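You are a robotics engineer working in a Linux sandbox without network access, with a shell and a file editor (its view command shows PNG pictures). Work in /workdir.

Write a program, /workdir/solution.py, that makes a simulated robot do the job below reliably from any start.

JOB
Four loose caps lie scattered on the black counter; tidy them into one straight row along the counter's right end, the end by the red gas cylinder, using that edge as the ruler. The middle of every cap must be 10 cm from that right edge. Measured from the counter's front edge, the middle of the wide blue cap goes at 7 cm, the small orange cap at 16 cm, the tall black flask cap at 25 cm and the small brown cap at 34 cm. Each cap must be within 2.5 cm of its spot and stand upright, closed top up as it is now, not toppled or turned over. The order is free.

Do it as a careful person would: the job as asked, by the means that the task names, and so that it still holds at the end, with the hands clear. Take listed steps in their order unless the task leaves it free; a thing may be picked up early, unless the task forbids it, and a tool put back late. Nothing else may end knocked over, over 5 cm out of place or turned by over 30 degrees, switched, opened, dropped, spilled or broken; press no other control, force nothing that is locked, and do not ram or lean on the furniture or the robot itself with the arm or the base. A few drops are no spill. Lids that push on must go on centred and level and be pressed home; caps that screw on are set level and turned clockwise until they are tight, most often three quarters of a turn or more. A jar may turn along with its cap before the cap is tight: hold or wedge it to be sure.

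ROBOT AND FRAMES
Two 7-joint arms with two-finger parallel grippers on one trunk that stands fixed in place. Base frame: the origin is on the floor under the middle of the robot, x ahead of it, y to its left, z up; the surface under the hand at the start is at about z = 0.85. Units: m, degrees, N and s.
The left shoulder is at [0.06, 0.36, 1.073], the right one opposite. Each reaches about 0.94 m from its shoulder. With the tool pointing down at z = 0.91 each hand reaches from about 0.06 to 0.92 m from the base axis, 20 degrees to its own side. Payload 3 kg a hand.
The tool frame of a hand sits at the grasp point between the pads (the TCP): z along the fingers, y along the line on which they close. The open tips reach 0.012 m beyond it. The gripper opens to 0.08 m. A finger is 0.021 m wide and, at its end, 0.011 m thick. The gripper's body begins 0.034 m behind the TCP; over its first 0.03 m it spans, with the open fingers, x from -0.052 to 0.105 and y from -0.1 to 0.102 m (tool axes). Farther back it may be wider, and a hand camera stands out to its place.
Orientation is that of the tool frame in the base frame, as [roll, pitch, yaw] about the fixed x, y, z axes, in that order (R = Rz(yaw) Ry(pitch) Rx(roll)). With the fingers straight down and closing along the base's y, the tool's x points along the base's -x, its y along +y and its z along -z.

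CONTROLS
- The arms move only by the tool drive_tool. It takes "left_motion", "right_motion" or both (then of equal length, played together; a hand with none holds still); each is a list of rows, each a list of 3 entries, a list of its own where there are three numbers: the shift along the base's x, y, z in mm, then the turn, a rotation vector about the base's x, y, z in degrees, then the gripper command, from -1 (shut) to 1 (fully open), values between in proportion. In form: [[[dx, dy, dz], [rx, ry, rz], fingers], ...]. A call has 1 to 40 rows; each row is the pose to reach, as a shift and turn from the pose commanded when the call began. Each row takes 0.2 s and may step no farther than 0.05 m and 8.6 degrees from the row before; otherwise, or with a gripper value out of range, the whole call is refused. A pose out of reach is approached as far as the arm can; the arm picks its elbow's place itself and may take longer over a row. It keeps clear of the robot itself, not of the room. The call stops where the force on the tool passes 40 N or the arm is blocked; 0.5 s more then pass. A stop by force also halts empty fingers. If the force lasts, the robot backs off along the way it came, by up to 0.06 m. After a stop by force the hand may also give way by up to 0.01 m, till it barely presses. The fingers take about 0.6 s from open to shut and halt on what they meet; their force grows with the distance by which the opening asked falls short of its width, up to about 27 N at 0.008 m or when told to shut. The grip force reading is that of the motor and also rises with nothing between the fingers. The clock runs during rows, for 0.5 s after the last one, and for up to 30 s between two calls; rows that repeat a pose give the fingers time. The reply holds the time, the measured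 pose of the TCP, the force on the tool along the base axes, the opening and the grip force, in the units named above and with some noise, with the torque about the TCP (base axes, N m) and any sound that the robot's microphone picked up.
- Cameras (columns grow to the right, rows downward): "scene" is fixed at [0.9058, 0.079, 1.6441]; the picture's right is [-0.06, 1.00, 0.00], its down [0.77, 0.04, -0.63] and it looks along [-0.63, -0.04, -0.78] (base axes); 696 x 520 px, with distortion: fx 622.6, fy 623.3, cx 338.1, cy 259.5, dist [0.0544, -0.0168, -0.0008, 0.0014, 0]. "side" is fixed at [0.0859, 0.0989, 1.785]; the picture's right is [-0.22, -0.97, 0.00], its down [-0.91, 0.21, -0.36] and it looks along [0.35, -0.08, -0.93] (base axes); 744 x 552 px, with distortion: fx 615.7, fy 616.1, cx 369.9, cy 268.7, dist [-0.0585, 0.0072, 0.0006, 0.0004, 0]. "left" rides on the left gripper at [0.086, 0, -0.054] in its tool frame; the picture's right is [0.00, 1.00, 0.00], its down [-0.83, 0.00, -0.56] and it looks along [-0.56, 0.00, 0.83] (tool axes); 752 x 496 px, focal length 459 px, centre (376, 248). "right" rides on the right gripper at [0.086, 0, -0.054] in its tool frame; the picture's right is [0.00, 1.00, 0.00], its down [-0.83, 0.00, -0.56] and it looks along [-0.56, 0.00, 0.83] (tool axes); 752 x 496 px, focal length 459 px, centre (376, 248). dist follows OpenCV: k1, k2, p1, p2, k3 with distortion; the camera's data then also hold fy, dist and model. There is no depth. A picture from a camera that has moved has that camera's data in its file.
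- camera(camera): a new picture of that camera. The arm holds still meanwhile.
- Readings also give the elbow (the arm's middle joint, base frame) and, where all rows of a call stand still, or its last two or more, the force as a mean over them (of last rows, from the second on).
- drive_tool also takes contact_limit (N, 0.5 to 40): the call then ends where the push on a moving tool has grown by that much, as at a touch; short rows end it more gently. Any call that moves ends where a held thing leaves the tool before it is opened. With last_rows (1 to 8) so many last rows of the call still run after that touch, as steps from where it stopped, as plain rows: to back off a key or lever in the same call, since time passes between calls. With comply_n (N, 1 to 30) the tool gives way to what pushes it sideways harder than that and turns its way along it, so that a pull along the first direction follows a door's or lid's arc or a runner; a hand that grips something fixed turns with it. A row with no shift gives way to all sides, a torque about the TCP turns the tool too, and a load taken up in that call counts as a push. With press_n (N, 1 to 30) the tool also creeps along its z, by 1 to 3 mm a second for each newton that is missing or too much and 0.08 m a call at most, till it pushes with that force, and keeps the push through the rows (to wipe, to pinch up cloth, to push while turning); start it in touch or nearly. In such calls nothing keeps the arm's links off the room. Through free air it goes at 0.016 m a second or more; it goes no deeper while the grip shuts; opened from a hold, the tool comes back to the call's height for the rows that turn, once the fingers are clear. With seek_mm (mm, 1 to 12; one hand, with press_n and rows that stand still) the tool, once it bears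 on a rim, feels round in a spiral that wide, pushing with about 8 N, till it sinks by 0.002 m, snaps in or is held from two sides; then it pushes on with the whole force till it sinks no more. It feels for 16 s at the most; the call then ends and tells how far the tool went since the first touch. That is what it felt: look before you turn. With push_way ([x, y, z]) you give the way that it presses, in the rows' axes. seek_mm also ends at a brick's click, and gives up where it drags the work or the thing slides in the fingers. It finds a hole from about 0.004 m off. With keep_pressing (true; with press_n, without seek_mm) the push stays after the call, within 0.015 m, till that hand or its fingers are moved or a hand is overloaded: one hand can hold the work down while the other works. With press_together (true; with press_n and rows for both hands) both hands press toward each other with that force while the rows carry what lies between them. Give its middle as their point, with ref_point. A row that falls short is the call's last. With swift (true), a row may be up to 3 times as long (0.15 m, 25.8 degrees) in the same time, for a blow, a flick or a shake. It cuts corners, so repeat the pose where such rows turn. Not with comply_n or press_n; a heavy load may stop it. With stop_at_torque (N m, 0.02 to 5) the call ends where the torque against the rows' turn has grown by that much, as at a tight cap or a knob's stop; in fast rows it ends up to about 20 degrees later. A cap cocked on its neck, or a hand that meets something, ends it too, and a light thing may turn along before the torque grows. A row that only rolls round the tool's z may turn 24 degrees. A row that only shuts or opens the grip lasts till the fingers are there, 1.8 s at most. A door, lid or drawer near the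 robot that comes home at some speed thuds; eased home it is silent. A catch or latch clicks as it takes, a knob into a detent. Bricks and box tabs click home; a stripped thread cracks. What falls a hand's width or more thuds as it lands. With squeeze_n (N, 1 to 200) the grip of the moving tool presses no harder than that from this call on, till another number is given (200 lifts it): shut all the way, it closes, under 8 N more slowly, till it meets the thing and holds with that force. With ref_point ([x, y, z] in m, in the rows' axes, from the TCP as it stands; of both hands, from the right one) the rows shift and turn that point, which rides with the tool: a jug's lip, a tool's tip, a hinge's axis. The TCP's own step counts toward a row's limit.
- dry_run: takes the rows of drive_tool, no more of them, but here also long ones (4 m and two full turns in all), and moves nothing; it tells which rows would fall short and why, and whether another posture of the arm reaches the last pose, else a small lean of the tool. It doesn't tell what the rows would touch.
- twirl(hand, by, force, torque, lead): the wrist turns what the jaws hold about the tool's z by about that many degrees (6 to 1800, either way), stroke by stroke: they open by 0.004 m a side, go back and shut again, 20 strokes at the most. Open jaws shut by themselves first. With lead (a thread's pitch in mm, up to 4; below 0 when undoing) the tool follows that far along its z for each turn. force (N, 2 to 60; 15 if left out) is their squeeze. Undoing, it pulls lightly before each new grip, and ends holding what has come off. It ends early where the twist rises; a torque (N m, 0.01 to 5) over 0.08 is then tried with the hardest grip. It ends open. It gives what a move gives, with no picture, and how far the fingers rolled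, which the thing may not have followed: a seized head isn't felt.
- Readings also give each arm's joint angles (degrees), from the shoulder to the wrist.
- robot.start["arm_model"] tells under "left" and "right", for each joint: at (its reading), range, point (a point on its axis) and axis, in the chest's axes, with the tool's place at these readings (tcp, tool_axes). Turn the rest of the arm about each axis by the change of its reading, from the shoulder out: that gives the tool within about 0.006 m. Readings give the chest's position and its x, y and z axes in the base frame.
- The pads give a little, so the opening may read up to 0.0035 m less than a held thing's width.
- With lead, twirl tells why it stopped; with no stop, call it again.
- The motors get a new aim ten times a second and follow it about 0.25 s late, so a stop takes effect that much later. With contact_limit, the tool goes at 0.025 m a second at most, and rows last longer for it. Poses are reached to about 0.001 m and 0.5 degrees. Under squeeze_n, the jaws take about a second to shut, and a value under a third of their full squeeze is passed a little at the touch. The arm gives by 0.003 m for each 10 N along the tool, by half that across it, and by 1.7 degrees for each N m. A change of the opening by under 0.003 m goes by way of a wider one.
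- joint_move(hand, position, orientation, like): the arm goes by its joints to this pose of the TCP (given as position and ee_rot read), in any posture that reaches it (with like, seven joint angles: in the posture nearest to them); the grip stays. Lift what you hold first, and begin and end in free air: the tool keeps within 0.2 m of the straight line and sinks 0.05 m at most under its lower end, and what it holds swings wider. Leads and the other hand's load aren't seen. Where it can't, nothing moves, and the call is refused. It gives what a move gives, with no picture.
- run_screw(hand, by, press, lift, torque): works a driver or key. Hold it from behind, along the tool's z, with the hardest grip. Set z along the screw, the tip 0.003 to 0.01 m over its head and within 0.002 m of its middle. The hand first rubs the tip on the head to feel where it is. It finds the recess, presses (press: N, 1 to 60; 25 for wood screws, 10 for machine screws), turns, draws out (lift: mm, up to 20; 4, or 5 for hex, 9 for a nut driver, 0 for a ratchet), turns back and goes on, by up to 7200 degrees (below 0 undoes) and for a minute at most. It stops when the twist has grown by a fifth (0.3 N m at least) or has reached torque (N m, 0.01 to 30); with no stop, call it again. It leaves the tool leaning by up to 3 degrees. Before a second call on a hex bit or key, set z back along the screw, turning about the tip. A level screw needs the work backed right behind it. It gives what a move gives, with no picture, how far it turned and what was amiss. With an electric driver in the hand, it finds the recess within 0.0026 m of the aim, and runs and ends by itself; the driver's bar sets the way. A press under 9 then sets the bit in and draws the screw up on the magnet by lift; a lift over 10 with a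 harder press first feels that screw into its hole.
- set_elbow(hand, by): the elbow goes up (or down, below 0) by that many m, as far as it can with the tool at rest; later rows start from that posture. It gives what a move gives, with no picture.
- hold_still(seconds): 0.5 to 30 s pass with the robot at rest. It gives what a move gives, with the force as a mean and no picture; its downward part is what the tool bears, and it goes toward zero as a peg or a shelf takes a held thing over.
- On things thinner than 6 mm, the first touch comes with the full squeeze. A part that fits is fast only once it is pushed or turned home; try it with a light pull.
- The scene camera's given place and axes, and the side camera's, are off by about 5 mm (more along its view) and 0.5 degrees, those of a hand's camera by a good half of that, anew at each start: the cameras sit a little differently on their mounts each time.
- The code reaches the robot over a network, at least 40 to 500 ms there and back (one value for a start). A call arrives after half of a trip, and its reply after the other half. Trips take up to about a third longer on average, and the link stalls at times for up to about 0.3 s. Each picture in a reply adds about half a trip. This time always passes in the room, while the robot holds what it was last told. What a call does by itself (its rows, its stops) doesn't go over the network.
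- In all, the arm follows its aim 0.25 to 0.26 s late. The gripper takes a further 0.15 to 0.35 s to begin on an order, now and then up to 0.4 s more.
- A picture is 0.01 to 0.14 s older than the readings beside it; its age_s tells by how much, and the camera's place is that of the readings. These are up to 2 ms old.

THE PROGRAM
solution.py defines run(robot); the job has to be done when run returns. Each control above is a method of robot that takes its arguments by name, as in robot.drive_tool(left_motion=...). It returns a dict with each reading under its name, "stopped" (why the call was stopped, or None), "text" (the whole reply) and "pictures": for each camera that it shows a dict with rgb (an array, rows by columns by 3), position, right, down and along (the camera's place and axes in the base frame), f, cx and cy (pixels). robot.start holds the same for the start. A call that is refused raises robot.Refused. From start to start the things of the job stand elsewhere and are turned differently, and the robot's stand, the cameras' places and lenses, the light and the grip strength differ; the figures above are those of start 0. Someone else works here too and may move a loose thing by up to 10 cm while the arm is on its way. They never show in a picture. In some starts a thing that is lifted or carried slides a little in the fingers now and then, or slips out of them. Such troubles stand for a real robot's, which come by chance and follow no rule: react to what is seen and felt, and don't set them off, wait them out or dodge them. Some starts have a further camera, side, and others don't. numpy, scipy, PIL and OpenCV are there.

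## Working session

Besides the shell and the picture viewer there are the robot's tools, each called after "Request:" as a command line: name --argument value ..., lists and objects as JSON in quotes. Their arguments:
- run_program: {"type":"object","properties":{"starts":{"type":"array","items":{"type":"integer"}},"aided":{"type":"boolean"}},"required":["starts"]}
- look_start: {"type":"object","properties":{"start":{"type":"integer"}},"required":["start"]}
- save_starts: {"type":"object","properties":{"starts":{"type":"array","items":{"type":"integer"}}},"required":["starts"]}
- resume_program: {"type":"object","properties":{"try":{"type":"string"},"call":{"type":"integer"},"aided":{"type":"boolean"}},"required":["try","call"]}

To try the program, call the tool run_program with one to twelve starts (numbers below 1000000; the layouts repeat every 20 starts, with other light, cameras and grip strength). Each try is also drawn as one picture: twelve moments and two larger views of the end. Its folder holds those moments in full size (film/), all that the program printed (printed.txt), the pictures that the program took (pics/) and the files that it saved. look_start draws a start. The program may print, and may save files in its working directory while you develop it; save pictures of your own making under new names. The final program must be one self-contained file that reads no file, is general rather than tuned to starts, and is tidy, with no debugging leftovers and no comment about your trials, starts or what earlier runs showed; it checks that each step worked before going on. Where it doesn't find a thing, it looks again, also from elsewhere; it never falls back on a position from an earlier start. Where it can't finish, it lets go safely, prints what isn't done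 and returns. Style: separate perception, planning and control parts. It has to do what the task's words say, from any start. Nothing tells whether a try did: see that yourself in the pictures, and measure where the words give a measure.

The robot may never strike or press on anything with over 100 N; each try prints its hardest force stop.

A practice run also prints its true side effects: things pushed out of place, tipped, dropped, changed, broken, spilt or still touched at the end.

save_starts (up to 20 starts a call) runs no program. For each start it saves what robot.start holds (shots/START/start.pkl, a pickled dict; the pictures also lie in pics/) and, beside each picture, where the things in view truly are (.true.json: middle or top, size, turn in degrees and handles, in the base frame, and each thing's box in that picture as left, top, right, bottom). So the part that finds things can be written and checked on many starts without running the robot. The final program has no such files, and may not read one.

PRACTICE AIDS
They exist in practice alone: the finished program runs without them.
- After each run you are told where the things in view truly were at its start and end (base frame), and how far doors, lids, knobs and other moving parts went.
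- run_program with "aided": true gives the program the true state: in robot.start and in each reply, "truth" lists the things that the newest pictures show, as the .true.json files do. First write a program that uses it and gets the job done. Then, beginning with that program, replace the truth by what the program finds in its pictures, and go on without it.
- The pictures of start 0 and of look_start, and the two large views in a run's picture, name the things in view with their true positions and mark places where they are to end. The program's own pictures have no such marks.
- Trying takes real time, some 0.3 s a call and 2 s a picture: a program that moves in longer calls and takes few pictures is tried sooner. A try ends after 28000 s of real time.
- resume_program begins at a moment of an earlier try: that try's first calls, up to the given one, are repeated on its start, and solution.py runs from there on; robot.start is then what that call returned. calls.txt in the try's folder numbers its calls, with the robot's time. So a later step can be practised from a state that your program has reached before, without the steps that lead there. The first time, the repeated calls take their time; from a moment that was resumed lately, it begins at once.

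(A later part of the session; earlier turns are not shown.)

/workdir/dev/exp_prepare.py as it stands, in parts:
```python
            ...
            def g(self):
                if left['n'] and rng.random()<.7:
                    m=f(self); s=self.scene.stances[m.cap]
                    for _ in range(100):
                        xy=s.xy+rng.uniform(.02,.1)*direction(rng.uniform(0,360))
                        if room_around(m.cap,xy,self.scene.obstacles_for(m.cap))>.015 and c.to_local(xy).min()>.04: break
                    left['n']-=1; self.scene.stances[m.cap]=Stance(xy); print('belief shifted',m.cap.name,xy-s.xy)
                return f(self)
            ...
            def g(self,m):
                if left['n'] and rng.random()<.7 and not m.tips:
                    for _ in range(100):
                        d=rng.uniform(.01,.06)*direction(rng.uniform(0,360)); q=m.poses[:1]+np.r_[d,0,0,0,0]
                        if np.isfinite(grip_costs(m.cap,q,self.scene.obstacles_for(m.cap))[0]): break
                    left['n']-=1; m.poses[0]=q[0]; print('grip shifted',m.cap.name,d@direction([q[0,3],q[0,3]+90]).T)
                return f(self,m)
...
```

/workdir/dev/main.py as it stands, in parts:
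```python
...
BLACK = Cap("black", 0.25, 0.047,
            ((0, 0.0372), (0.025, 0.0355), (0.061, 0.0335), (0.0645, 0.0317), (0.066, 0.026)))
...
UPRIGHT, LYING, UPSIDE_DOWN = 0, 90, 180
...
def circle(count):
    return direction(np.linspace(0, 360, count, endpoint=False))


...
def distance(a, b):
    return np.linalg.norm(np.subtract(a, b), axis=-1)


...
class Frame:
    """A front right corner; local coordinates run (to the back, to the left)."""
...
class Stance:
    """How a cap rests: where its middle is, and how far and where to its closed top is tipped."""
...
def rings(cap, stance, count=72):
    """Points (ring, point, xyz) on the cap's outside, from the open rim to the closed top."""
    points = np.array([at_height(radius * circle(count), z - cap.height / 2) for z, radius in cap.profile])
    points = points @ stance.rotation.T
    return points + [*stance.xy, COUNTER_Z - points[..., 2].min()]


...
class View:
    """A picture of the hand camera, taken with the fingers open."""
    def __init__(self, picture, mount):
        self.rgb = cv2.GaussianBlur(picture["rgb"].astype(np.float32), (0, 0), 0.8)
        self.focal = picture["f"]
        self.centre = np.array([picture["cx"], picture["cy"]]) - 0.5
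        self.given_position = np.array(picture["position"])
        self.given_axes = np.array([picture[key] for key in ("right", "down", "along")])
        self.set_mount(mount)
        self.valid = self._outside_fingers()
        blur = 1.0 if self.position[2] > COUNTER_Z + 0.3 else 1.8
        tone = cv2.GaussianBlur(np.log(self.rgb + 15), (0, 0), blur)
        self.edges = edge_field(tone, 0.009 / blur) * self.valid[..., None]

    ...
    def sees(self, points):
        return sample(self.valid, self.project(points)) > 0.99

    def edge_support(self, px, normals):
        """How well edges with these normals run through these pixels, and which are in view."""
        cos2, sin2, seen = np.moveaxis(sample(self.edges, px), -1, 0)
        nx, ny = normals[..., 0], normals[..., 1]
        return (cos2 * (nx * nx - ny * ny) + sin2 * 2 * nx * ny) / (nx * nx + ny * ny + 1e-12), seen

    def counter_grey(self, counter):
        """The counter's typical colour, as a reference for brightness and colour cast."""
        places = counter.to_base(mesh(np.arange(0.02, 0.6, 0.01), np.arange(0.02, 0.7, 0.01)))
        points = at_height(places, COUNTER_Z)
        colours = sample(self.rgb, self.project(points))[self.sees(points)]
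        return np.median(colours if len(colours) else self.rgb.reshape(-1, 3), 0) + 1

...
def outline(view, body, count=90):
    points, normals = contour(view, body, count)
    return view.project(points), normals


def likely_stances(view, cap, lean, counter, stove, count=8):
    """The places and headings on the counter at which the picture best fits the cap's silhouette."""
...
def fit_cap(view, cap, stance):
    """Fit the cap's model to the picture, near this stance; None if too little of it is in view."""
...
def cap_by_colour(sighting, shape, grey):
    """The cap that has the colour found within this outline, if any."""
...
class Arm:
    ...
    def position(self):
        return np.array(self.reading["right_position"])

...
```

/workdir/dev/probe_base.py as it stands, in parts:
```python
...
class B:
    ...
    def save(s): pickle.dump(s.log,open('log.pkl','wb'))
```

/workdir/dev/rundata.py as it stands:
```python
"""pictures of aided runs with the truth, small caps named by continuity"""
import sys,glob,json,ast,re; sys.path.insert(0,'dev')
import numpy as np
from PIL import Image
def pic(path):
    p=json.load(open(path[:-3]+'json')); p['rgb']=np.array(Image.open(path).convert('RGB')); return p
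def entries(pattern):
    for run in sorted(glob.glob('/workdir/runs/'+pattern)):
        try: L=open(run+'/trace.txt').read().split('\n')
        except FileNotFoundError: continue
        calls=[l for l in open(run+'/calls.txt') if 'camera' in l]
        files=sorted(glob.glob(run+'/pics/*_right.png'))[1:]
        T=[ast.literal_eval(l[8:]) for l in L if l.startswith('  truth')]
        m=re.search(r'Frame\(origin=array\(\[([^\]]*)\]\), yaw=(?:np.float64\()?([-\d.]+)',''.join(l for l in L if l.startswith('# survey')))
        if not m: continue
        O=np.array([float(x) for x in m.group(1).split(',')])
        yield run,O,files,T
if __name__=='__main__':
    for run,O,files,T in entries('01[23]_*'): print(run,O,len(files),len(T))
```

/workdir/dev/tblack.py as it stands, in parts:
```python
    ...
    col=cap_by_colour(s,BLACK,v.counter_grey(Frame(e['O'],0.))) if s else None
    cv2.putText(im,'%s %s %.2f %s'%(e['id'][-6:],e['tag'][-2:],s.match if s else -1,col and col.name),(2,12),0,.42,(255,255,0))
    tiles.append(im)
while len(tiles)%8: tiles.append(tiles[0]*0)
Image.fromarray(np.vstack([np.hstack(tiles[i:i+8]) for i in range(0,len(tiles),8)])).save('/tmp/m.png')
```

Request:
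run_program --starts '[5,6,9,10,11,12,13,14,16,17]' --aided true

```text
start 5: the program ran to its end; ended at 507 s after 169 calls; force stops 0; side effects: none; picture: runs/015_start5/film.png
truly, at the start (base frame, m): lid middle [0.55, -0.01, 0.859], turned -90.0 degrees; right counter end top [0.55, -0.07, 0.85], turned -90.0 degrees; flask cup middle [0.42, 0.13, 0.883], turned -90.0 degrees; lid middle [0.43, 0.24, 0.859], turned -90.0 degrees; lid middle [0.44, 0.01, 0.863], turned -90.0 degrees; right burner knob middle [0.537, 0.247, 0.906], turned to 0.0 degrees (shut 0.0, open 165.0); right pan support middle [0.715, 0.229, 0.953], turned -92.0 degrees; gas stove middle [0.709, 0.355, 0.906], turned -92.0 degrees; left burner knob middle [0.545, 0.516, 0.906], turned to 0.0 degrees (shut 0.0, open 165.0); left pan support middle [0.723, 0.499, 0.953], turned -92.0 degrees; gas hose middle [0.829, -0.239, 0.743]
truly, at the end (base frame, m): lid middle [0.69, -0.101, 0.859], turned -100.0 degrees; right counter end top [0.55, -0.07, 0.85], turned -90.0 degrees; flask cup middle [0.605, -0.1, 0.883], turned -130.0 degrees; lid middle [0.515, -0.101, 0.859], turned -140.0 degrees; lid middle [0.42, -0.099, 0.863], turned -90.0 degrees; right burner knob middle [0.537, 0.247, 0.906], turned to 0.0 degrees (shut 0.0, open 165.0); right pan support middle [0.715, 0.229, 0.953], turned -92.0 degrees; gas hose middle [0.829, -0.239, 0.743]; left burner knob middle [0.545, 0.516, 0.906], turned to 0.0 degrees (shut 0.0, open 165.0)
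truly, parts that move: right burner knob turns from 0 (shut) to 165 (open) degrees: 0 at the start, 0 to 0 on the way, 0 at the end; left burner knob turns from 0 (shut) to 165 (open) degrees: 0 at the start, 0 to 0 on the way, 0 at the end; right pantry cupboard door turns from 0 (shut) to 108 (open) degrees: 0 at the start, 0 to 0 on the way, 0 at the end; gas regulator switch turns from 0 (shut) to 90 (open) degrees: 90 at the start, 90 to 90 on the way, 90 at the end
PREPARED lying black {'black': ([0.25, 0.093], 90, -40)}
done: all four caps stand in the row

start 6: the program ran to its end; ended at 289 s after 108 calls; force stops 0; side effects: none; picture: runs/015_start6/film.png
truly, at the start (base frame, m): lid middle [0.5, -0.01, 0.859], turned -90.0 degrees; right counter end top [0.5, -0.07, 0.85], turned -90.0 degrees; flask cup middle [0.37, 0.13, 0.883], turned -90.0 degrees; lid middle [0.38, 0.24, 0.859], turned -90.0 degrees; lid middle [0.39, 0.01, 0.863], turned -90.0 degrees; right pan support middle [0.665, 0.229, 0.953], turned -92.0 degrees; gas stove middle [0.659, 0.356, 0.906], turned -92.0 degrees; left pan support middle [0.673, 0.499, 0.953], turned -92.0 degrees; right burner knob middle [0.487, 0.247, 0.906], turned to 0.0 degrees (shut 0.0, open 165.0); gas hose middle [0.779, -0.238, 0.743]
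truly, at the end (base frame, m): lid middle [0.64, -0.1, 0.859], turned -100.0 degrees; right counter end top [0.5, -0.07, 0.85], turned -90.0 degrees; flask cup middle [0.55, -0.1, 0.883], turned -90.0 degrees; lid middle [0.461, -0.1, 0.859], turned -140.0 degrees; lid middle [0.37, -0.1, 0.863], turned -90.0 degrees; right burner knob middle [0.487, 0.247, 0.906], turned to 0.0 degrees (shut 0.0, open 165.0); right pan support middle [0.665, 0.229, 0.953], turned -92.0 degrees; gas hose middle [0.779, -0.238, 0.743]
truly, parts that move: right burner knob turns from 0 (shut) to 165 (open) degrees: 0 at the start, 0 to 0 on the way, 0 at the end; right pantry cupboard door turns from 0 (shut) to 108 (open) degrees: 0 at the start, 0 to 0 on the way, 0 at the end; gas regulator switch turns from 0 (shut) to 90 (open) degrees: 90 at the start, 90 to 90 on the way, 90 at the end
PREPARED upside orange {'orange': ([0.08, 0.44], 0, 0)}
done: all four caps stand in the row

start 9: the program ran to its end; ended at 844 s after 284 calls; force stops 0; side effects: none; picture: runs/015_start9/film.png
truly, at the start (base frame, m): lid middle [0.5, -0.06, 0.859], turned -90.0 degrees; right counter end top [0.5, -0.12, 0.85], turned -90.0 degrees; flask cup middle [0.37, 0.08, 0.883], turned -90.0 degrees; lid middle [0.38, 0.19, 0.859], turned -90.0 degrees; lid middle [0.39, -0.04, 0.863], turned -90.0 degrees; right burner knob middle [0.487, 0.197, 0.906], turned to 0.0 degrees (shut 0.0, open 165.0); right pan support middle [0.665, 0.179, 0.953], turned -92.0 degrees; gas stove middle [0.659, 0.306, 0.906], turned -92.0 degrees; left pan support middle [0.673, 0.449, 0.953], turned -92.0 degrees; gas hose middle [0.779, -0.289, 0.743]
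truly, at the end (base frame, m): lid middle [0.64, -0.15, 0.859], turned -100.0 degrees; right counter end top [0.5, -0.12, 0.85], turned -90.0 degrees; flask cup middle [0.551, -0.147, 0.883], turned 126.0 degrees; lid middle [0.46, -0.148, 0.859], turned -140.0 degrees; lid middle [0.371, -0.149, 0.863], turned -92.0 degrees; right burner knob middle [0.487, 0.197, 0.906], turned to 0.0 degrees (shut 0.0, open 165.0); right pan support middle [0.665, 0.179, 0.953], turned -92.0 degrees; gas hose middle [0.779, -0.289, 0.743]
truly, parts that move: right burner knob turns from 0 (shut) to 165 (open) degrees: 0 at the start, 0 to 0 on the way, 0 at the end; right pantry cupboard door turns from 0 (shut) to 108 (open) degrees: 0 at the start, 0 to 0 on the way, 0 at the end; gas regulator switch turns from 0 (shut) to 90 (open) degrees: 90 at the start, 90 to 90 on the way, 90 at the end; left burner knob turns from 0 (shut) to 165 (open) degrees: 0 at the start, 0 to 0 on the way, 0 at the end
the blue cap slipped or was stopped on the way
PREPARED lying black {'black': ([0.248, 0.111], 90, 130)}
the black cap is no longer where it was
done: all four caps stand in the row

start 10: the program ran to its end; ended at 717 s after 233 calls; force stops 0; side effects: none; picture: runs/015_start10/film.png
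truly, at the start (base frame, m): lid middle [0.55, -0.06, 0.859], turned -90.0 degrees; right counter end top [0.55, -0.12, 0.85], turned -90.0 degrees; flask cup middle [0.42, 0.08, 0.883], turned -90.0 degrees; lid middle [0.43, 0.19, 0.859], turned -90.0 degrees; lid middle [0.44, -0.04, 0.863], turned -90.0 degrees; right burner knob middle [0.537, 0.197, 0.906], turned to 0.0 degrees (shut 0.0, open 165.0); right pan support middle [0.715, 0.179, 0.953], turned -92.0 degrees; gas stove middle [0.709, 0.306, 0.906], turned -92.0 degrees; left burner knob middle [0.545, 0.467, 0.906], turned to 0.0 degrees (shut 0.0, open 165.0); left pan support middle [0.723, 0.449, 0.953], turned -92.0 degrees
truly, at the end (base frame, m): lid middle [0.69, -0.149, 0.859], turned -100.0 degrees; right counter end top [0.55, -0.12, 0.85], turned -90.0 degrees; flask cup middle [0.608, -0.149, 0.883], turned -28.0 degrees; lid middle [0.513, -0.149, 0.859], turned -100.0 degrees; lid middle [0.42, -0.15, 0.863], turned -91.0 degrees; right burner knob middle [0.537, 0.197, 0.906], turned to 0.0 degrees (shut 0.0, open 165.0); right pan support middle [0.715, 0.179, 0.953], turned -92.0 degrees; gas hose middle [0.829, -0.288, 0.743]; marble mortar middle [0.503, 0.7, 0.877], turned -90.0 degrees
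truly, parts that move: right burner knob turns from 0 (shut) to 165 (open) degrees: 0 at the start, 0 to 0 on the way, 0 at the end; left burner knob turns from 0 (shut) to 165 (open) degrees: 0 at the start, 0 to 0 on the way, 0 at the end; gas regulator switch turns from 0 (shut) to 90 (open) degrees: 90 at the start, 90 to 90 on the way, 90 at the end
PREPARED upside black {'black': ([0.211, 0.151], 180, 209)}
the black cap is no longer where it was
done: all four caps stand in the row

start 11: the program ran to its end; ended at 561 s after 223 calls; force stops 0; side effects: none; picture: runs/015_start11/film.png
truly, at the start (base frame, m): lid middle [0.55, -0.06, 0.859], turned -90.0 degrees; right counter end top [0.55, -0.12, 0.85], turned -90.0 degrees; flask cup middle [0.42, 0.08, 0.883], turned -90.0 degrees; lid middle [0.43, 0.19, 0.859], turned -90.0 degrees; lid middle [0.44, -0.04, 0.863], turned -90.0 degrees; right pan support middle [0.715, 0.179, 0.953], turned -92.0 degrees; right burner knob middle [0.537, 0.197, 0.906], turned to 0.0 degrees (shut 0.0, open 165.0); gas stove middle [0.709, 0.305, 0.906], turned -92.0 degrees; left pan support middle [0.723, 0.449, 0.953], turned -92.0 degrees; left burner knob middle [0.545, 0.466, 0.906], turned to 0.0 degrees (shut 0.0, open 165.0)
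truly, at the end (base frame, m): lid middle [0.688, -0.151, 0.859], turned -100.0 degrees; right counter end top [0.55, -0.12, 0.85], turned -90.0 degrees; flask cup middle [0.601, -0.151, 0.883], turned -90.0 degrees; lid middle [0.509, -0.149, 0.859], turned -151.0 degrees; lid middle [0.42, -0.149, 0.863], turned -90.0 degrees; right burner knob middle [0.537, 0.197, 0.906], turned to 0.0 degrees (shut 0.0, open 165.0); right pan support middle [0.715, 0.179, 0.953], turned -92.0 degrees; gas hose middle [0.829, -0.289, 0.743]
truly, parts that move: right burner knob turns from 0 (shut) to 165 (open) degrees: 0 at the start, 0 to 0 on the way, 0 at the end; left burner knob turns from 0 (shut) to 165 (open) degrees: 0 at the start, 0 to 0 on the way, 0 at the end; right pantry cupboard door turns from 0 (shut) to 108 (open) degrees: 0 at the start, 0 to 0 on the way, 0 at the end; gas regulator switch turns from 0 (shut) to 90 (open) degrees: 90 at the start, 90 to 90 on the way, 90 at the end
PREPARED lying orange {'orange': ([0.167, 0.158], 180, -63)}
done: all four caps stand in the row

start 12: the program ran to its end; ended at 491 s after 173 calls; force stops 0; side effects: none; picture: runs/015_start12/film.png
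truly, at the start (base frame, m): lid middle [0.45, -0.01, 0.859], turned -90.0 degrees; right counter end top [0.45, -0.07, 0.85], turned -90.0 degrees; flask cup middle [0.32, 0.13, 0.883], turned -90.0 degrees; lid middle [0.33, 0.24, 0.859], turned -90.0 degrees; lid middle [0.34, 0.01, 0.863], turned -90.0 degrees; right pan support middle [0.615, 0.229, 0.953], turned -92.0 degrees; right burner knob middle [0.437, 0.247, 0.906], turned to 0.0 degrees (shut 0.0, open 165.0); gas stove middle [0.609, 0.356, 0.906], turned -92.0 degrees; left pan support middle [0.623, 0.499, 0.953], turned -92.0 degrees; gas hose middle [0.729, -0.239, 0.743]; left burner knob middle [0.445, 0.516, 0.906], turned to 0.0 degrees (shut 0.0, open 165.0)
truly, at the end (base frame, m): lid middle [0.591, -0.1, 0.859], turned -132.0 degrees; right counter end top [0.45, -0.07, 0.85], turned -90.0 degrees; flask cup middle [0.501, -0.1, 0.883], turned -90.0 degrees; lid middle [0.41, -0.1, 0.859], turned -140.0 degrees; lid middle [0.32, -0.1, 0.863], turned -90.0 degrees; right burner knob middle [0.437, 0.247, 0.906], turned to 0.0 degrees (shut 0.0, open 165.0); right pan support middle [0.615, 0.229, 0.953], turned -92.0 degrees; left burner knob middle [0.445, 0.516, 0.906], turned to 0.0 degrees (shut 0.0, open 165.0); gas hose middle [0.729, -0.239, 0.743]
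truly, parts that move: right burner knob turns from 0 (shut) to 165 (open) degrees: 0 at the start, 0 to 0 on the way, 0 at the end; left burner knob turns from 0 (shut) to 165 (open) degrees: 0 at the start, 0 to 0 on the way, 0 at the end; gas regulator switch turns from 0 (shut) to 90 (open) degrees: 90 at the start, 90 to 90 on the way, 90 at the end
PREPARED lying brown {'brown': ([0.275, 0.157], 90, -190)}
done: all four caps stand in the row

start 13: the program ran to its end; ended at 565 s after 221 calls; force stops 0; side effects: none; picture: runs/015_start13/film.png
truly, at the start (base frame, m): lid middle [0.5, -0.01, 0.859], turned -90.0 degrees; right counter end top [0.5, -0.07, 0.85], turned -90.0 degrees; flask cup middle [0.37, 0.13, 0.883], turned -90.0 degrees; lid middle [0.38, 0.24, 0.859], turned -90.0 degrees; lid middle [0.39, 0.01, 0.863], turned -90.0 degrees; right pan support middle [0.665, 0.229, 0.953], turned -92.0 degrees; right burner knob middle [0.487, 0.247, 0.906], turned to 0.0 degrees (shut 0.0, open 165.0); gas stove middle [0.659, 0.356, 0.906], turned -92.0 degrees; left pan support middle [0.673, 0.499, 0.953], turned -92.0 degrees; left burner knob middle [0.495, 0.516, 0.906], turned to 0.0 degrees (shut 0.0, open 165.0)
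truly, at the end (base frame, m): lid middle [0.639, -0.101, 0.859], turned 71.0 degrees; right counter end top [0.5, -0.07, 0.85], turned -90.0 degrees; flask cup middle [0.551, -0.1, 0.883], turned -95.0 degrees; lid middle [0.46, -0.1, 0.859], turned -90.0 degrees; lid middle [0.37, -0.1, 0.863], turned -90.0 degrees; right burner knob middle [0.487, 0.247, 0.906], turned to 0.0 degrees (shut 0.0, open 165.0); right pan support middle [0.665, 0.229, 0.953], turned -92.0 degrees; left burner knob middle [0.495, 0.516, 0.906], turned to 0.0 degrees (shut 0.0, open 165.0); gas hose middle [0.779, -0.239, 0.743]
truly, parts that move: right burner knob turns from 0 (shut) to 165 (open) degrees: 0 at the start, 0 to 0 on the way, 0 at the end; left burner knob turns from 0 (shut) to 165 (open) degrees: 0 at the start, 0 to 0 on the way, 0 at the end; right pantry cupboard door turns from 0 (shut) to 108 (open) degrees: 0 at the start, 0 to 0 on the way, 0 at the end; gas regulator switch turns from 0 (shut) to 90 (open) degrees: 90 at the start, 90 to 90 on the way, 90 at the end
the brown cap slipped or was stopped on the way
PREPARED upside brown {'brown': ([0.347, 0.13], 180, 121)}
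done: all four caps stand in the row

start 14: the program ran to its end; ended at 518 s after 208 calls; force stops 0; side effects: none; picture: runs/015_start14/film.png
truly, at the start (base frame, m): lid middle [0.5, 0.04, 0.859], turned -90.0 degrees; right counter end top [0.5, -0.02, 0.85], turned -90.0 degrees; flask cup middle [0.37, 0.18, 0.883], turned -90.0 degrees; lid middle [0.38, 0.29, 0.859], turned -90.0 degrees; lid middle [0.39, 0.06, 0.863], turned -90.0 degrees; right pan support middle [0.665, 0.279, 0.953], turned -92.0 degrees; right burner knob middle [0.487, 0.297, 0.906], turned to 0.0 degrees (shut 0.0, open 165.0); gas stove middle [0.659, 0.406, 0.906], turned -92.0 degrees; left pan support middle [0.673, 0.549, 0.953], turned -92.0 degrees; left burner knob middle [0.495, 0.567, 0.906], turned to 0.0 degrees (shut 0.0, open 165.0); gas hose middle [0.779, -0.188, 0.743]
truly, at the end (base frame, m): lid middle [0.638, -0.049, 0.859], turned 113.0 degrees; right counter end top [0.5, -0.02, 0.85], turned -90.0 degrees; flask cup middle [0.55, -0.048, 0.883], turned -90.0 degrees; lid middle [0.459, -0.048, 0.859], turned -73.0 degrees; lid middle [0.37, -0.051, 0.863], turned -90.0 degrees; right burner knob middle [0.487, 0.297, 0.906], turned to 0.0 degrees (shut 0.0, open 165.0); right pan support middle [0.665, 0.279, 0.953], turned -92.0 degrees; left burner knob middle [0.495, 0.567, 0.906], turned to 0.0 degrees (shut 0.0, open 165.0); gas hose middle [0.779, -0.188, 0.743]
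truly, parts that move: right burner knob turns from 0 (shut) to 165 (open) degrees: 0 at the start, 0 to 0 on the way, 0 at the end; left burner knob turns from 0 (shut) to 165 (open) degrees: 0 at the start, 0 to 0 on the way, 0 at the end; gas regulator switch turns from 0 (shut) to 90 (open) degrees: 90 at the start, 90 to 90 on the way, 90 at the end
PREPARED lying brown {'brown': ([0.242, 0.129], 90, 2)}
the brown cap is no longer where it was
the orange cap slipped or was stopped on the way
done: all four caps stand in the row

start 16: the program ran to its end; ended at 256 s after 110 calls; force stops 0; side effects: none; picture: runs/015_start16/film.png
truly, at the start (base frame, m): lid middle [0.45, -0.01, 0.859], turned -90.0 degrees; right counter end top [0.45, -0.07, 0.85], turned -90.0 degrees; flask cup middle [0.32, 0.13, 0.883], turned -90.0 degrees; lid middle [0.33, 0.24, 0.859], turned -90.0 degrees; lid middle [0.34, 0.01, 0.863], turned -90.0 degrees; right pan support middle [0.615, 0.229, 0.953], turned -92.0 degrees; right burner knob middle [0.437, 0.247, 0.906], turned to 0.0 degrees (shut 0.0, open 165.0); gas stove middle [0.609, 0.356, 0.906], turned -92.0 degrees; left pan support middle [0.623, 0.499, 0.953], turned -92.0 degrees; left burner knob middle [0.445, 0.516, 0.906], turned to 0.0 degrees (shut 0.0, open 165.0); gas hose middle [0.729, -0.239, 0.743]
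truly, at the end (base frame, m): lid middle [0.59, -0.101, 0.859], turned -100.0 degrees; right counter end top [0.45, -0.07, 0.85], turned -90.0 degrees; flask cup middle [0.5, -0.1, 0.883], turned -90.0 degrees; lid middle [0.412, -0.1, 0.859], turned -150.0 degrees; lid middle [0.32, -0.1, 0.863], turned -90.0 degrees; right burner knob middle [0.437, 0.247, 0.906], turned to 0.0 degrees (shut 0.0, open 165.0); right pan support middle [0.615, 0.229, 0.953], turned -92.0 degrees; left burner knob middle [0.445, 0.516, 0.906], turned to 0.0 degrees (shut 0.0, open 165.0); marble pestle middle [0.435, 0.689, 0.865], turned -134.0 degrees; gas hose middle [0.729, -0.239, 0.743]
truly, parts that move: right burner knob turns from 0 (shut) to 165 (open) degrees: 0 at the start, 0 to 0 on the way, 0 at the end; left burner knob turns from 0 (shut) to 165 (open) degrees: 0 at the start, 0 to 0 on the way, 0 at the end; right pantry cupboard door turns from 0 (shut) to 108 (open) degrees: 0 at the start, 0 to 0 on the way, 0 at the end; gas regulator switch turns from 0 (shut) to 90 (open) degrees: 90 at the start, 90 to 90 on the way, 90 at the end
PREPARED lying orange {'orange': ([0.08, 0.44], 0, 0)}
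done: all four caps stand in the row

start 17: the program ran to its end; ended at 371 s after 151 calls; force stops 0; side effects: none; picture: runs/015_start17/film.png
truly, at the start (base frame, m): lid middle [0.45, -0.06, 0.859], turned -90.0 degrees; right counter end top [0.45, -0.12, 0.85], turned -90.0 degrees; flask cup middle [0.32, 0.08, 0.883], turned -90.0 degrees; lid middle [0.33, 0.19, 0.859], turned -90.0 degrees; lid middle [0.34, -0.04, 0.863], turned -90.0 degrees; right pan support middle [0.615, 0.179, 0.953], turned -92.0 degrees; right burner knob middle [0.437, 0.197, 0.906], turned to 0.0 degrees (shut 0.0, open 165.0); gas stove middle [0.609, 0.306, 0.906], turned -92.0 degrees; left pan support middle [0.623, 0.449, 0.953], turned -92.0 degrees
truly, at the end (base frame, m): lid middle [0.591, -0.15, 0.859], turned -100.0 degrees; right counter end top [0.45, -0.12, 0.85], turned -90.0 degrees; flask cup middle [0.5, -0.152, 0.883], turned -93.0 degrees; lid middle [0.41, -0.15, 0.859], turned 53.0 degrees; lid middle [0.319, -0.15, 0.863], turned -90.0 degrees; right burner knob middle [0.437, 0.197, 0.906], turned to 0.0 degrees (shut 0.0, open 165.0); right pan support middle [0.615, 0.179, 0.953], turned -92.0 degrees; gas hose middle [0.729, -0.289, 0.743]
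truly, parts that move: right burner knob turns from 0 (shut) to 165 (open) degrees: 0 at the start, 0 to 0 on the way, 0 at the end; gas regulator switch turns from 0 (shut) to 90 (open) degrees: 90 at the start, 90 to 90 on the way, 90 at the end; left burner knob turns from 0 (shut) to 165 (open) degrees: 0 at the start, 0 to 0 on the way, 0 at the end
PREPARED upside orange {'orange': ([0.089, 0.204], 0, 144)}
done: all four caps stand in the row
```

```bash
cd /workdir; for f in runs/015_*/trace.txt; do echo $f; grep truth $f | tail -2 | head -1 | cut -c1-200; grep "# survey" $f | cut -c1-220; done; grep -h "# survey" runs/014_*/trace.txt runs/012_*/trace.txt| cut -c1-170; grep -c REGAIN runs/015*/printed.txt
```

```text
runs/015_start10/trace.txt
  truth [([0.69, -0.149, 0.859], 0.018, 0), ([0.608, -0.149, 0.883], 0.066, 0), ([0.513, -0.149, 0.859], 0.018, 0), ([0.42, -0.15, 0.863], 0.026, 0)]
# survey 30.7s (array([ 0.4415, -4.7383,  0.0159,  1.9452,  7.2801,  8.8396]), Frame(origin=array([ 0.355, -0.248]), yaw=np.float64(0.0)), Frame(origin=array([0.5362, 0.0303]), yaw=np.float64(-1.5)), 19)
runs/015_start11/trace.txt
  truth [([0.688, -0.151, 0.859], 0.018, 0), ([0.601, -0.151, 0.883], 0.066, 0), ([0.509, -0.149, 0.859], 0.018, 0), ([0.42, -0.149, 0.863], 0.026, 0)]
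# survey 35.4s (array([ 0.6127, -1.4652, -1.2278,  3.4161, -2.4796,  2.8622]), Frame(origin=array([ 0.351, -0.248]), yaw=np.float64(0.0)), Frame(origin=array([0.5382, 0.0303]), yaw=np.float64(-1.5)), 16)
runs/015_start12/trace.txt
  truth [([0.591, -0.1, 0.859], 0.018, 0), ([0.501, -0.1, 0.883], 0.066, 0), ([0.41, -0.1, 0.859], 0.018, 0), ([0.32, -0.1, 0.863], 0.026, 0)]
# survey 40.3s (array([-1.1601, -0.6496, -0.6162, -0.639 , -0.8615, -0.0134]), Frame(origin=array([ 0.251, -0.2  ]), yaw=np.float64(0.0)), Frame(origin=array([0.4353, 0.082 ]), yaw=np.float64(-2.0)), 33)
runs/015_start13/trace.txt
  truth [([0.639, -0.101, 0.859], 0.018, 0), ([0.551, -0.1, 0.883], 0.066, 0), ([0.46, -0.1, 0.859], 0.018, 0), ([0.37, -0.1, 0.863], 0.026, 0)]
# survey 28.8s (array([-3.2005, -0.1751,  4.9167, -0.3672, -0.4389, -2.7482]), Frame(origin=array([ 0.299, -0.2  ]), yaw=np.float64(0.0)), Frame(origin=array([0.4854, 0.0799]), yaw=np.float64(-1.75)), 36)
runs/015_start14/trace.txt
  truth [([0.638, -0.049, 0.859], 0.018, 0), ([0.55, -0.048, 0.883], 0.066, 0), ([0.459, -0.048, 0.859], 0.018, 0), ([0.37, -0.051, 0.863], 0.026, 0)]
# survey 24.9s (array([-3.1913, -2.8571, -6.5074, -2.6151, -7.9027,  1.4826]), Frame(origin=array([ 0.299, -0.148]), yaw=np.float64(0.0)), Frame(origin=array([0.4853, 0.1325]), yaw=np.float64(-2.25)), 40)
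runs/015_start16/trace.txt
  truth [([0.59, -0.101, 0.859], 0.018, 0), ([0.5, -0.1, 0.883], 0.066, 0), ([0.412, -0.1, 0.859], 0.018, 0), ([0.32, -0.1, 0.863], 0.026, 0)]
# survey 24.7s (array([ 1.1696, -0.6029,  0.7443,  1.4178, -2.0528, -1.3308]), Frame(origin=array([ 0.251, -0.2  ]), yaw=np.float64(0.0)), Frame(origin=array([0.4354, 0.0795]), yaw=np.float64(-1.75)), 29)
runs/015_start17/trace.txt
  truth [([0.591, -0.15, 0.859], 0.018, 0), ([0.5, -0.152, 0.883], 0.066, 0), ([0.41, -0.15, 0.859], 0.018, 0), ([0.319, -0.15, 0.863], 0.026, 0)]
# survey 22.4s (array([-2.4735, -1.9936, -0.27  ,  2.361 , -2.3142, -0.7302]), Frame(origin=array([ 0.251, -0.25 ]), yaw=np.float64(0.0)), Frame(origin=array([0.4361, 0.0289]), yaw=np.float64(-1.5)), 24)
runs/015_start5/trace.txt
  truth [([0.69, -0.101, 0.859], 0.018, 0), ([0.605, -0.1, 0.883], 0.066, 0), ([0.515, -0.101, 0.859], 0.018, 0), ([0.42, -0.099, 0.863], 0.026, 0)]
# survey 48.1s (array([-1.1855,  2.5972, -1.1899, -1.4248,  1.5556,  1.1817]), Frame(origin=array([ 0.355, -0.2  ]), yaw=np.float64(0.0)), Frame(origin=array([0.5375, 0.0803]), yaw=np.float64(-1.5)), 31)
runs/015_start6/trace.txt
  truth [([0.64, -0.1, 0.859], 0.018, 0), ([0.55, -0.1, 0.883], 0.066, 0), ([0.461, -0.1, 0.859], 0.018, 0), ([0.37, -0.1, 0.863], 0.026, 0)]
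# survey 24.9s (array([-2.0874,  1.4902,  1.9828,  1.287 ,  0.0086,  4.5329]), Frame(origin=array([ 0.299, -0.2  ]), yaw=np.float64(0.0)), Frame(origin=array([0.4875, 0.0796]), yaw=np.float64(-1.5)), 35)
runs/015_start9/trace.txt
  truth [([0.64, -0.15, 0.859], 0.018, 0), ([0.551, -0.147, 0.883], 0.066, 0), ([0.46, -0.148, 0.859], 0.018, 0), ([0.371, -0.149, 0.863], 0.026, 0)]
# survey 48.7s (array([ 0.2964, -0.7721,  3.3798,  1.8256, -1.6236,  2.4163]), Frame(origin=array([ 0.301, -0.248]), yaw=np.float64(0.0)), Frame(origin=array([0.4885, 0.0293]), yaw=np.float64(-1.25)), 28)
# survey 23.0s (array([ 0.9401, -0.8825, -3.5129, -1.2876, -1.54  ,  3.3998]), Frame(origin=array([ 0.251, -0.15 ]), yaw=np.float64(0.0)), Frame(origin=array([0.4369, 0.1
# survey 24.2s (array([-2.8751, -2.6998, -1.6882,  4.1238, -4.0532, -0.9167]), Frame(origin=array([ 0.299, -0.15 ]), yaw=np.float64(0.0)), Frame(origin=array([0.4869, 0.1
# survey 24.3s (array([ 0.3441, -3.1926,  0.1266, -0.304 ,  6.8869,  8.1661]), Frame(origin=array([ 0.351, -0.248]), yaw=np.float64(0.0)), Frame(origin=array([0.5362, 0.0
# survey 24.0s (array([ 0.9978,  1.6259,  0.6454, -3.1385, -2.3939,  0.6245]), Frame(origin=array([ 0.351, -0.248]), yaw=np.float64(0.0)), Frame(origin=array([0.5382, 0.0
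# survey 24.4s (array([-1.36  , -0.0481, -0.403 , -1.7193, -1.4482, -0.7093]), Frame(origin=array([ 0.253, -0.2  ]), yaw=np.float64(0.0)), Frame(origin=array([0.4375, 0.0
# survey 24.5s (array([-2.4305, -0.0131,  4.9703, -1.0662,  1.1254, -2.4545]), Frame(origin=array([ 0.299, -0.2  ]), yaw=np.float64(0.0)), Frame(origin=array([0.4853, 0.0
# survey 21.6s (array([-0.8636, -2.0832, -8.3045, -3.9003, -2.4926,  1.5986]), Frame(origin=array([ 0.299, -0.148]), yaw=np.float64(0.0)), Frame(origin=array([0.487 , 0.1
# survey 23.9s (array([-0.9017, -0.0206, -3.1828, -2.3339,  0.944 ,  1.5953]), Frame(origin=array([ 0.251, -0.15 ]), yaw=np.float64(0.0)), Frame(origin=array([0.4351, 0.1
# survey 24.4s (array([ 2.2315,  0.3773,  3.0532, -0.1728,  0.2351,  0.1799]), Frame(origin=array([ 0.301, -0.2  ]), yaw=np.float64(0.0)), Frame(origin=array([0.4874, 0.0
# survey 24.5s (array([-0.5923,  0.3885, -1.9554,  0.2749, -0.8575, -2.929 ]), Frame(origin=array([ 0.299, -0.2  ]), yaw=np.float64(0.0)), Frame(origin=array([0.4874, 0.0
# survey 22.6s (array([-2.1617, -1.6414, -2.2648, -1.0828,  0.4131,  0.4225]), Frame(origin=array([ 0.349, -0.25 ]), yaw=np.float64(0.0)), Frame(origin=array([0.5353, 0.0
# survey 23.5s (array([-2.997 ,  0.1298,  4.8762, -1.0077, -0.2005, -1.3846]), Frame(origin=array([ 0.299, -0.2  ]), yaw=np.float64(0.0)), Frame(origin=array([0.4854, 0.0
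# survey 22.9s (array([ 1.9696,  0.2363, -0.3528, -0.1682,  2.2453, -2.1028]), Frame(origin=array([ 0.3505, -0.2509]), yaw=np.float64(0.25)), Frame(origin=array([0.5388, 
# survey 23.7s (array([ 0.8422,  0.571 , -3.3352,  2.7874,  1.9851, -3.2749]), Frame(origin=array([ 0.253, -0.2  ]), yaw=np.float64(0.0)), Frame(origin=array([0.4374, 0.0
# survey 23.8s (array([-1.4438,  2.4561, -1.1294,  0.9385, -4.4118, -4.0154]), Frame(origin=array([ 0.299, -0.2  ]), yaw=np.float64(0.0)), Frame(origin=array([0.4874, 0.0
# survey 23.4s (array([ 1.4109,  0.8988, -6.6405, -5.0684,  2.2984, -3.9809]), Frame(origin=array([ 0.299, -0.15 ]), yaw=np.float64(0.0)), Frame(origin=array([0.4851, 0.1
# survey 23.4s (array([-0.742 ,  0.2588, -2.4432,  0.0935, -0.9388, -4.6771]), Frame(origin=array([ 0.299, -0.15 ]), yaw=np.float64(0.0)), Frame(origin=array([0.4851, 0.1
# survey 23.8s (array([-1.6443, -0.802 ,  3.2932, -1.2716, -3.3857, -8.2924]), Frame(origin=array([ 0.299, -0.25 ]), yaw=np.float64(0.0)), Frame(origin=array([0.4859, 0.0
runs/015_start10/printed.txt:0
runs/015_start11/printed.txt:0
runs/015_start12/printed.txt:0
runs/015_start13/printed.txt:0
runs/015_start14/printed.txt:0
runs/015_start16/printed.txt:0
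runs/015_start17/printed.txt:0
runs/015_start5/printed.txt:0
runs/015_start6/printed.txt:0
runs/015_start9/printed.txt:0
```

```bash
cd /workdir && for s in 9 10 14; do echo == $s; grep -v "^drive_tool\|^hold_still\|# move\|settle\|dry_run\|set_elbow\|^camera" runs/015_start$s/trace.txt | grep -B9 -A1 "no longer" | cut -c1-250; done
```

```text
== 9
# look_closely 6.6s ('black', [], ([0.2407, 0.0602], 90, 319))
# locate_caps 43.6s ({'orange': ([0.0801, 0.4381], 0, 0), 'blue': ([0.0706, 0.0998], 0, 0), 'brown': ([0.3395, 0.0986], 0, 0), 'black': ([0.2407, 0.0602], 90, 319)}, 'lost', [], 'doubt', ['black'])
# choose_move 8.3s ('black', [[0.56, -0.203, 0.887, -41.0, 50.0, 0.0], [0.531, -0.178, 0.897, -40.5, 5.0, 0.0], [0.521, -0.168, 0.907, -40.0, -40.0, 0.0]], 0.037000000000000005, np.float64(0.38672126150132385))
  truth [([0.64, -0.15, 0.859], 0.018, 0), ([0.541, -0.189, 0.886], 0.066, 90), ([0.38, 0.19, 0.859], 0.018, 0), ([0.371, -0.149, 0.863], 0.026, 0)]
    sightings []
    sightings []
    sightings []
    sightings [([0.641, -0.149], 0, 0.84, True)]
# look_closely 6.3s ('black', None, ([0.2407, 0.0602], 90, 319))
# note_mishap 0.0s ('black', 'is no longer where it was')
  truth [([0.64, -0.15, 0.859], 0.018, 0), ([0.541, -0.189, 0.886], 0.066, 90), ([0.38, 0.19, 0.859], 0.018, 0), ([0.371, -0.149, 0.863], 0.026, 0)]
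== 10
# look_closely 6.6s ('black', [], ([0.224, 0.0667], 90, 320))
# locate_caps 41.2s ({'orange': ([0.0745, 0.4388], 0, 0), 'blue': ([0.0652, 0.0985], 0, 0), 'black': ([0.224, 0.0667], 90, 320), 'brown': ([0.3351, 0.0999], 0, 0)}, 'lost', [], 'doubt', ['black'])
# choose_move 6.2s ('black', [[0.597, -0.197, 0.887, -40.0, 50.0, 0.0], [0.567, -0.175, 0.897, -40.0, 5.0, 0.0], [0.555, -0.168, 0.907, -40.0, -40.0, 0.0]], 0.037000000000000005, np.float64(0.3679088451419149))
  truth [([0.69, -0.149, 0.859], 0.018, 0), ([0.582, -0.185, 0.886], 0.066, 90), ([0.43, 0.19, 0.859], 0.018, 0), ([0.42, -0.15, 0.863], 0.026, 0)]
    sightings []
    sightings []
    sightings []
    sightings [([0.689, -0.148], 0, 0.86, True)]
# look_closely 6.7s ('black', None, ([0.224, 0.0667], 90, 320))
# note_mishap 0.0s ('black', 'is no longer where it was')
  truth [([0.69, -0.149, 0.859], 0.018, 0), ([0.582, -0.185, 0.886], 0.066, 90), ([0.43, 0.19, 0.859], 0.018, 0), ([0.42, -0.15, 0.863], 0.026, 0)]
== 14
# locate_caps 1.5s ({'blue': ([0.0717, 0.0987], 0, 0), 'orange': ([0.0812, 0.4382], 0, 0), 'black': ([0.0714, 0.3273], 0, 0), 'brown': ([0.2456, 0.1255], 0, 0)}, 'lost', [], 'doubt', [])
# survey 24.9s (array([-3.1913, -2.8571, -6.5074, -2.6151, -7.9027,  1.4826]), Frame(origin=array([ 0.299, -0.148]), yaw=np.float64(0.0)), Frame(origin=array([0.4853, 0.1325]), yaw=np.float64(-2.25)), 40)
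# choose_move 3.7s ('brown', [[0.545, -0.022, 0.867, 0.0, -12.0, 0.0], [0.592, -0.035, 0.867, 0.0, -12.0, 0.0], [0.639, -0.048, 0.867, 0.0, -12.0, 0.0]], 0.025, np.float64(1.0680146769511263))
  truth [([0.542, -0.021, 0.87], 0.018, 90), ([0.37, 0.18, 0.883], 0.066, 0), ([0.38, 0.29, 0.859], 0.018, 0), ([0.37, -0.051, 0.863], 0.026, 0)]
    sightings []
    sightings []
    sightings []
    sightings [([0.549, -0.021], 0, 0.53, False)]
# look_closely 1.3s ('brown', None, ([0.2456, 0.1255], 0, 0))
# note_mishap 0.0s ('brown', 'is no longer where it was')
  truth [([0.542, -0.021, 0.87], 0.018, 90), ([0.37, 0.18, 0.883], 0.066, 0), ([0.38, 0.29, 0.859], 0.018, 0), ([0.37, -0.051, 0.863], 0.026, 0)]
```

```bash
cd /workdir && sed -n '/^class Job/,$p' dev/main.py; python - <<'EOF'
import ast,re
s=open('/workdir/dev/main.py').read(); t=ast.parse(s)
names=[n.name for n in ast.walk(t) if isinstance(n,(ast.FunctionDef,ast.ClassDef))]+[x.id for n in t.body if isinstance(n,ast.Assign) for tg in n.targets for x in ast.walk(tg) if isinstance(x,ast.Name)]
print([n for n in names if len(re.findall(r'\b'+n+r'\b',s))<2]); print(max(map(len,s.split('\n'))), s.count('\n'))
EOF
```

```text
class Job:
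    MAX_ROUNDS = 30

    def __init__(self, robot):
        self.arm = Arm(robot)
        self.mount = np.zeros(6)
        self.scene = None
        self.holding = None    # the cap in the fingers, and the hand's height at which it stands
        self.doubtful = set()  # the caps that were handled, moved or missed, and may have fallen over
        self.vain_looks = Counter()
        self.failures = Counter()

    def do(self):
        self.arm.park_left_arm()
        self.survey()
        idle_rounds = 0
        for _ in range(self.MAX_ROUNDS):
            if all(map(self.scene.in_place, CAPS)) and not self.doubtful:
                return
            move = self.approach()
            if move:
                self.attempt(move)
            idle_rounds = 0 if move else idle_rounds + 1
            if idle_rounds > 3:
                raise Failure("no cap that is left can be found and gripped")
            self.locate_caps()
        raise Failure("too many attempts")

    def note_mishap(self, cap, what):
        print(f"the {cap.name} cap {what}")
        self.failures[cap] += 1
        self.doubtful.add(cap)

    # --- looking ---

    def look_from(self, target):
        """A view from the pose, or from as near to it as the arm gets."""
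        if not self.arm.travel_to(target):
            self.arm.regain_posture()
            self.arm.travel_to(target)
        return View(self.arm.picture(), self.mount)

    def survey(self):
        """Find the counter, calibrate the camera on the caps, then map what is in the way."""
        in_front = Frame(np.array([0.3, -0.2]), 0.0)
        views, counter, stove = [], None, None
        for target in viewpoints(in_front):
            views.append(self.look_from(target))
            if len(views) >= 5:
                counter = find_counter(views)
                stove = counter and find_stove(views, counter)
                if stove:
                    break
        else:
            raise Failure("the counter's corner or the stove wasn't found")
        groups = sighted_together([sight_caps(view, counter, stove) for view in views], {})
        self.mount = calibrate_mount(groups)
        for view in views:
            view.set_mount(self.mount)
        counter = find_counter(views) or counter
        stove = find_stove(views, counter) or stove
        surveyed = merged_stances(groups)
        self.scene = Scene(counter, stove, shoulder_obstacles() + stove_obstacles(stove), surveyed)
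        self.locate_caps()
        hose = find_hose(views, counter, stove, [*surveyed.values(), *self.scene.stances.values()])
        self.scene.fixtures += hose_obstacles(hose)

    def locate_caps(self):
        """Look from one side after another till all caps are seen; inspect any that may have fallen."""
        scene, seen = self.scene, []
        for target in viewpoints(scene.counter):
            view = self.look_from(target)
            seen.append(sight_caps(view, scene.counter, scene.stove, self.doubtful))
            found = merged_stances(sighted_together(seen, scene.stances))
            self.doubtful |= {cap for cap in CAPS if not scene.stands_as_known(cap, found.get(cap))}
            if len(found) == len(CAPS):
                break
        scene.stances, scene.lost = {**scene.stances, **found}, frozenset(CAPS) - set(found)
        self.arm.raise_elbow()
        for cap in CAPS:
            if cap in self.doubtful and cap in found:
                yaw = inspection_yaw(scene.stances[cap], self.vain_looks[cap])
                self.vain_looks[cap] += self.look_closely(cap, yaw) is None

    def look_closely(self, cap, yaw):
        """Measure the cap from just above it. Gives the caps that aren't as expected; None if it is gone."""
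        scene = self.scene
        view = self.look_from(within_reach(pose(scene.stances[cap].xy, COUNTER_Z + cap.height + HOVER, yaw)))
        seen = sight_caps(view, scene.counter, scene.stove, self.doubtful & {cap})
        found = merged_stances(sighted_together([seen], scene.stances))
        if cap not in found:
            return None
        if found[cap].lean == UPRIGHT:
            self.doubtful.discard(cap)
        changed = {other: stance for other, stance in found.items()
                   if other in scene.stances and (other is cap or other not in self.doubtful)
                   and not (stance.lean == scene.stances[other].lean and stance.is_like(scene.stances[other], 0.008))}
        scene.stances = {**scene.stances, **changed, cap: found[cap]}
        self.doubtful |= set(changed) - {cap}
        return list(changed)

    # --- moving a cap ---

    def choose_move(self):
        """The best move within reach; after a failed try, another grip and then another cap."""
        steps = sorted(next_steps(self.scene), key=lambda step: self.failures[step[0]] // 3)
        for cap, place in steps:
            moves = moves_to(self.scene, cap, place, count=6)
            first = self.failures[cap] % sum(move.cost < moves[0].cost + 3 for move in moves)
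            for move in moves[first:] + moves[:first]:
                if self.arm.can_follow([at_z(move.poses[0], TRAVEL_Z), *move.poses]):
                    return move
        return None

    def approach(self):
        """Choose a move and bring the hand over its cap, choosing anew if things turn out to have moved."""
        for _ in range(4):
            move = self.choose_move()
            if not move:
                return None
            planned = self.scene.stances[move.cap]
            changed = self.look_closely(move.cap, move.poses[0, 3])
            if changed is None:
                self.note_mishap(move.cap, "is no longer where it was")
                return None
            if not changed:
                move.poses[0, :2] += self.scene.stances[move.cap].xy - planned.xy
                return move
        return None

    def attempt(self, move):
        """Try the move once, ending with the hand empty and clear."""
        problem = self.carry(move) if self.take(move.cap, move.poses[0]) else "wasn't gripped"
        self.let_go()
        self.doubtful.add(move.cap)
        if problem:
            self.note_mishap(move.cap, problem)

    def take(self, cap, grip):
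        arm = self.arm
        arm.opening = opening_for(cap)
        if not arm.move(at_z(grip, arm.pose[2]), 0.1):
            return False
        arm.settle_at(grip)
        if arm.lower_to(grip[2], force=6, slow_for=0.005) > 0.004:
            return False
        self.holding = cap, grip[2]
        return -0.01 < arm.grip() - 2 * cap.radius < 0.003

    def carry(self, move):
        """Carry the gripped cap along and stand it on the counter. Gives what went wrong, if anything."""
        arm, raised = self.arm, at_z(move.poses, move.poses[:, 2] + move.lift)
        if not self.follow(raised):
            return "slipped or was stopped on the way"
        self.holding = move.cap, move.poses[-1, 2]
        too_early = self.set_down() > 0.012 and not move.tips
        if too_early and arm.holds_something:
            self.holding = move.cap, move.poses[0, 2]
            self.follow(raised[::-1])
            return "touched down too early and was taken back"
        self.scene = self.scene.with_cap_at(move.cap, move.place)
        self.release()
        return "slipped on the way down" if too_early else None

    def follow(self, poses):
        width = self.arm.width
        return all(self.arm.move(target, 0.08) and self.arm.width > width - 0.003 for target in poses)

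    def set_down(self):
        """Lower the held cap till it touches. Gives how much higher than expected that was."""
        return self.arm.lower_to(self.holding[1] - 0.0005, force=4, slow_for=0.012)

    def release(self):
        self.arm.set_opening(opening_for(self.holding[0]))
        self.holding = None

    def let_go(self):
        """Set down gently whatever is held, open, and rise straight up."""
        if self.holding:
            if self.arm.holds_something:
                self.set_down()
            self.release()
        if self.arm.pose[2] < TRAVEL_Z:
            self.arm.move_to_height(TRAVEL_Z)

    def report(self):
        left = [cap for cap in CAPS
                if not self.scene or cap in self.doubtful or not self.scene.in_place(cap, ALLOWED_ERROR)]
        for cap in left:
            print(f"not done: the {cap.name} cap isn't known to stand at its place")
        if not left:
            print("done: all four caps stand in the row")


def run(robot):
    job = Job(robot)
    try:
        job.do()
    except (Failure, robot.Refused) as problem:
        print(f"stopped: {problem}")
    finally:
        job.let_go()
    job.report()
[]
120 1262
```

```bash
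cd /workdir && cat > dev/tblack5.py <<'EOF'
import sys,re; sys.path.insert(0,'dev')
from main import *
import rundata
from PIL import Image
tiles=[]
for run,O,files,T in rundata.entries('01[35]_start*'):
    m=re.search(r'# survey \S+ \(array\(\[([^\]]*)\]',open(run+'/trace.txt').read()); mount=np.array([float(x) for x in m.group(1).split(',')])/1e3
    for f,tr in zip(files[-len(T):],T):
        t=[t for t in tr if t[1]==.066 and t[2]==90]
        p=rundata.pic(f)
        if not t or p['position'][2]>1.12: continue
        v=View(p,mount); xy=np.array(t[0][0][:2])
        if not v.sees(np.r_[xy,.886][None])[0] or distance(v.position[:2],xy)>.11: continue
        F=[fit_cap(v,BLACK,Stance(xy,90,h)) for h in range(0,180,15)]; s=max(F,key=lambda s:s.match if s else -1)
        if not s: continue
        c=Frame(O,0.); st=Frame(O+[.187,.28],-2.)
        L=likely_stances(v,BLACK,LYING,c,st); G=[fit_cap(v,BLACK,x) for x in L]
        near=[(i,round(distance(x.xy,xy)*1e3),round(float(g.match),2) if g else 0) for i,(x,g) in enumerate(zip(L,G)) if distance(x.xy,xy)<.02]
        px,n=outline(v,rings(BLACK,s.stance)); sup,seen=v.edge_support(px,n)
        cc=px.mean(0); r=np.abs(px-cc).max()*1.35; k=125/r
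        im=cv2.warpAffine(p['rgb'],np.array([[k,0,125-k*cc[0]],[0,k,125-k*cc[1]]]),(250,250),flags=cv2.INTER_CUBIC); im=np.clip(im*1.6,0,255).astype(np.uint8)
        for q,u in zip(px,sup): cv2.circle(im,tuple(int(x) for x in (q-cc)*k+125),1,(0,255,0) if u>.5 else (255,0,0),-1)
        col=cap_by_colour(s,BLACK,v.counter_grey(c))
        cv2.putText(im,'%s %.2f %s'%(run[-11:],s.match,col and col.name),(2,12),0,.42,(255,255,0)); tiles.append(im)
        print(run[-11:],f[-13:-10],'%.2f'%s.match,col and col.name,near)
while len(tiles)%6: tiles.append(tiles[0]*0)
Image.fromarray(np.vstack([np.hstack(tiles[i:i+6]) for i in range(0,len(tiles),6)])).save('/tmp/m.png')
EOF
python dev/tblack5.py
```

```text
/013_start9 173 0.64 black [(0, 1, 0.64)]
/013_start9 180 0.69 black [(0, 1, 0.65)]
/013_start9 203 0.64 black [(0, 11, 0.46), (3, 15, 0.38)]
/013_start9 212 0.71 black [(0, 1, 0.68), (1, 19, 0.44)]
015_start10 169 0.61 black [(0, 4, 0.61), (2, 18, 0.26)]
015_start10 176 0.64 black [(0, 12, 0.42)]
015_start10 186 0.60 black [(3, 3, 0.61)]
015_start10 193 0.56 black [(0, 3, 0.56), (1, 19, 0.32)]
/015_start5 113 0.67 black [(0, 1, 0.66)]
/015_start5 120 0.62 black [(0, 4, 0.64)]
/015_start9 111 0.65 black [(0, 1, 0.63)]
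/015_start9 146 0.74 black [(0, 5, 0.63)]
/015_start9 153 0.65 black [(0, 5, 0.56), (1, 19, 0.38), (2, 17, 0.35)]
/015_start9 213 0.55 black [(0, 2, 0.67), (7, 18, 0.13)]
/015_start9 220 0.54 black [(0, 9, 0.47)]
/015_start9 230 0.60 black [(0, 3, 0.6)]
/015_start9 238 0.58 black [(0, 2, 0.58)]
```

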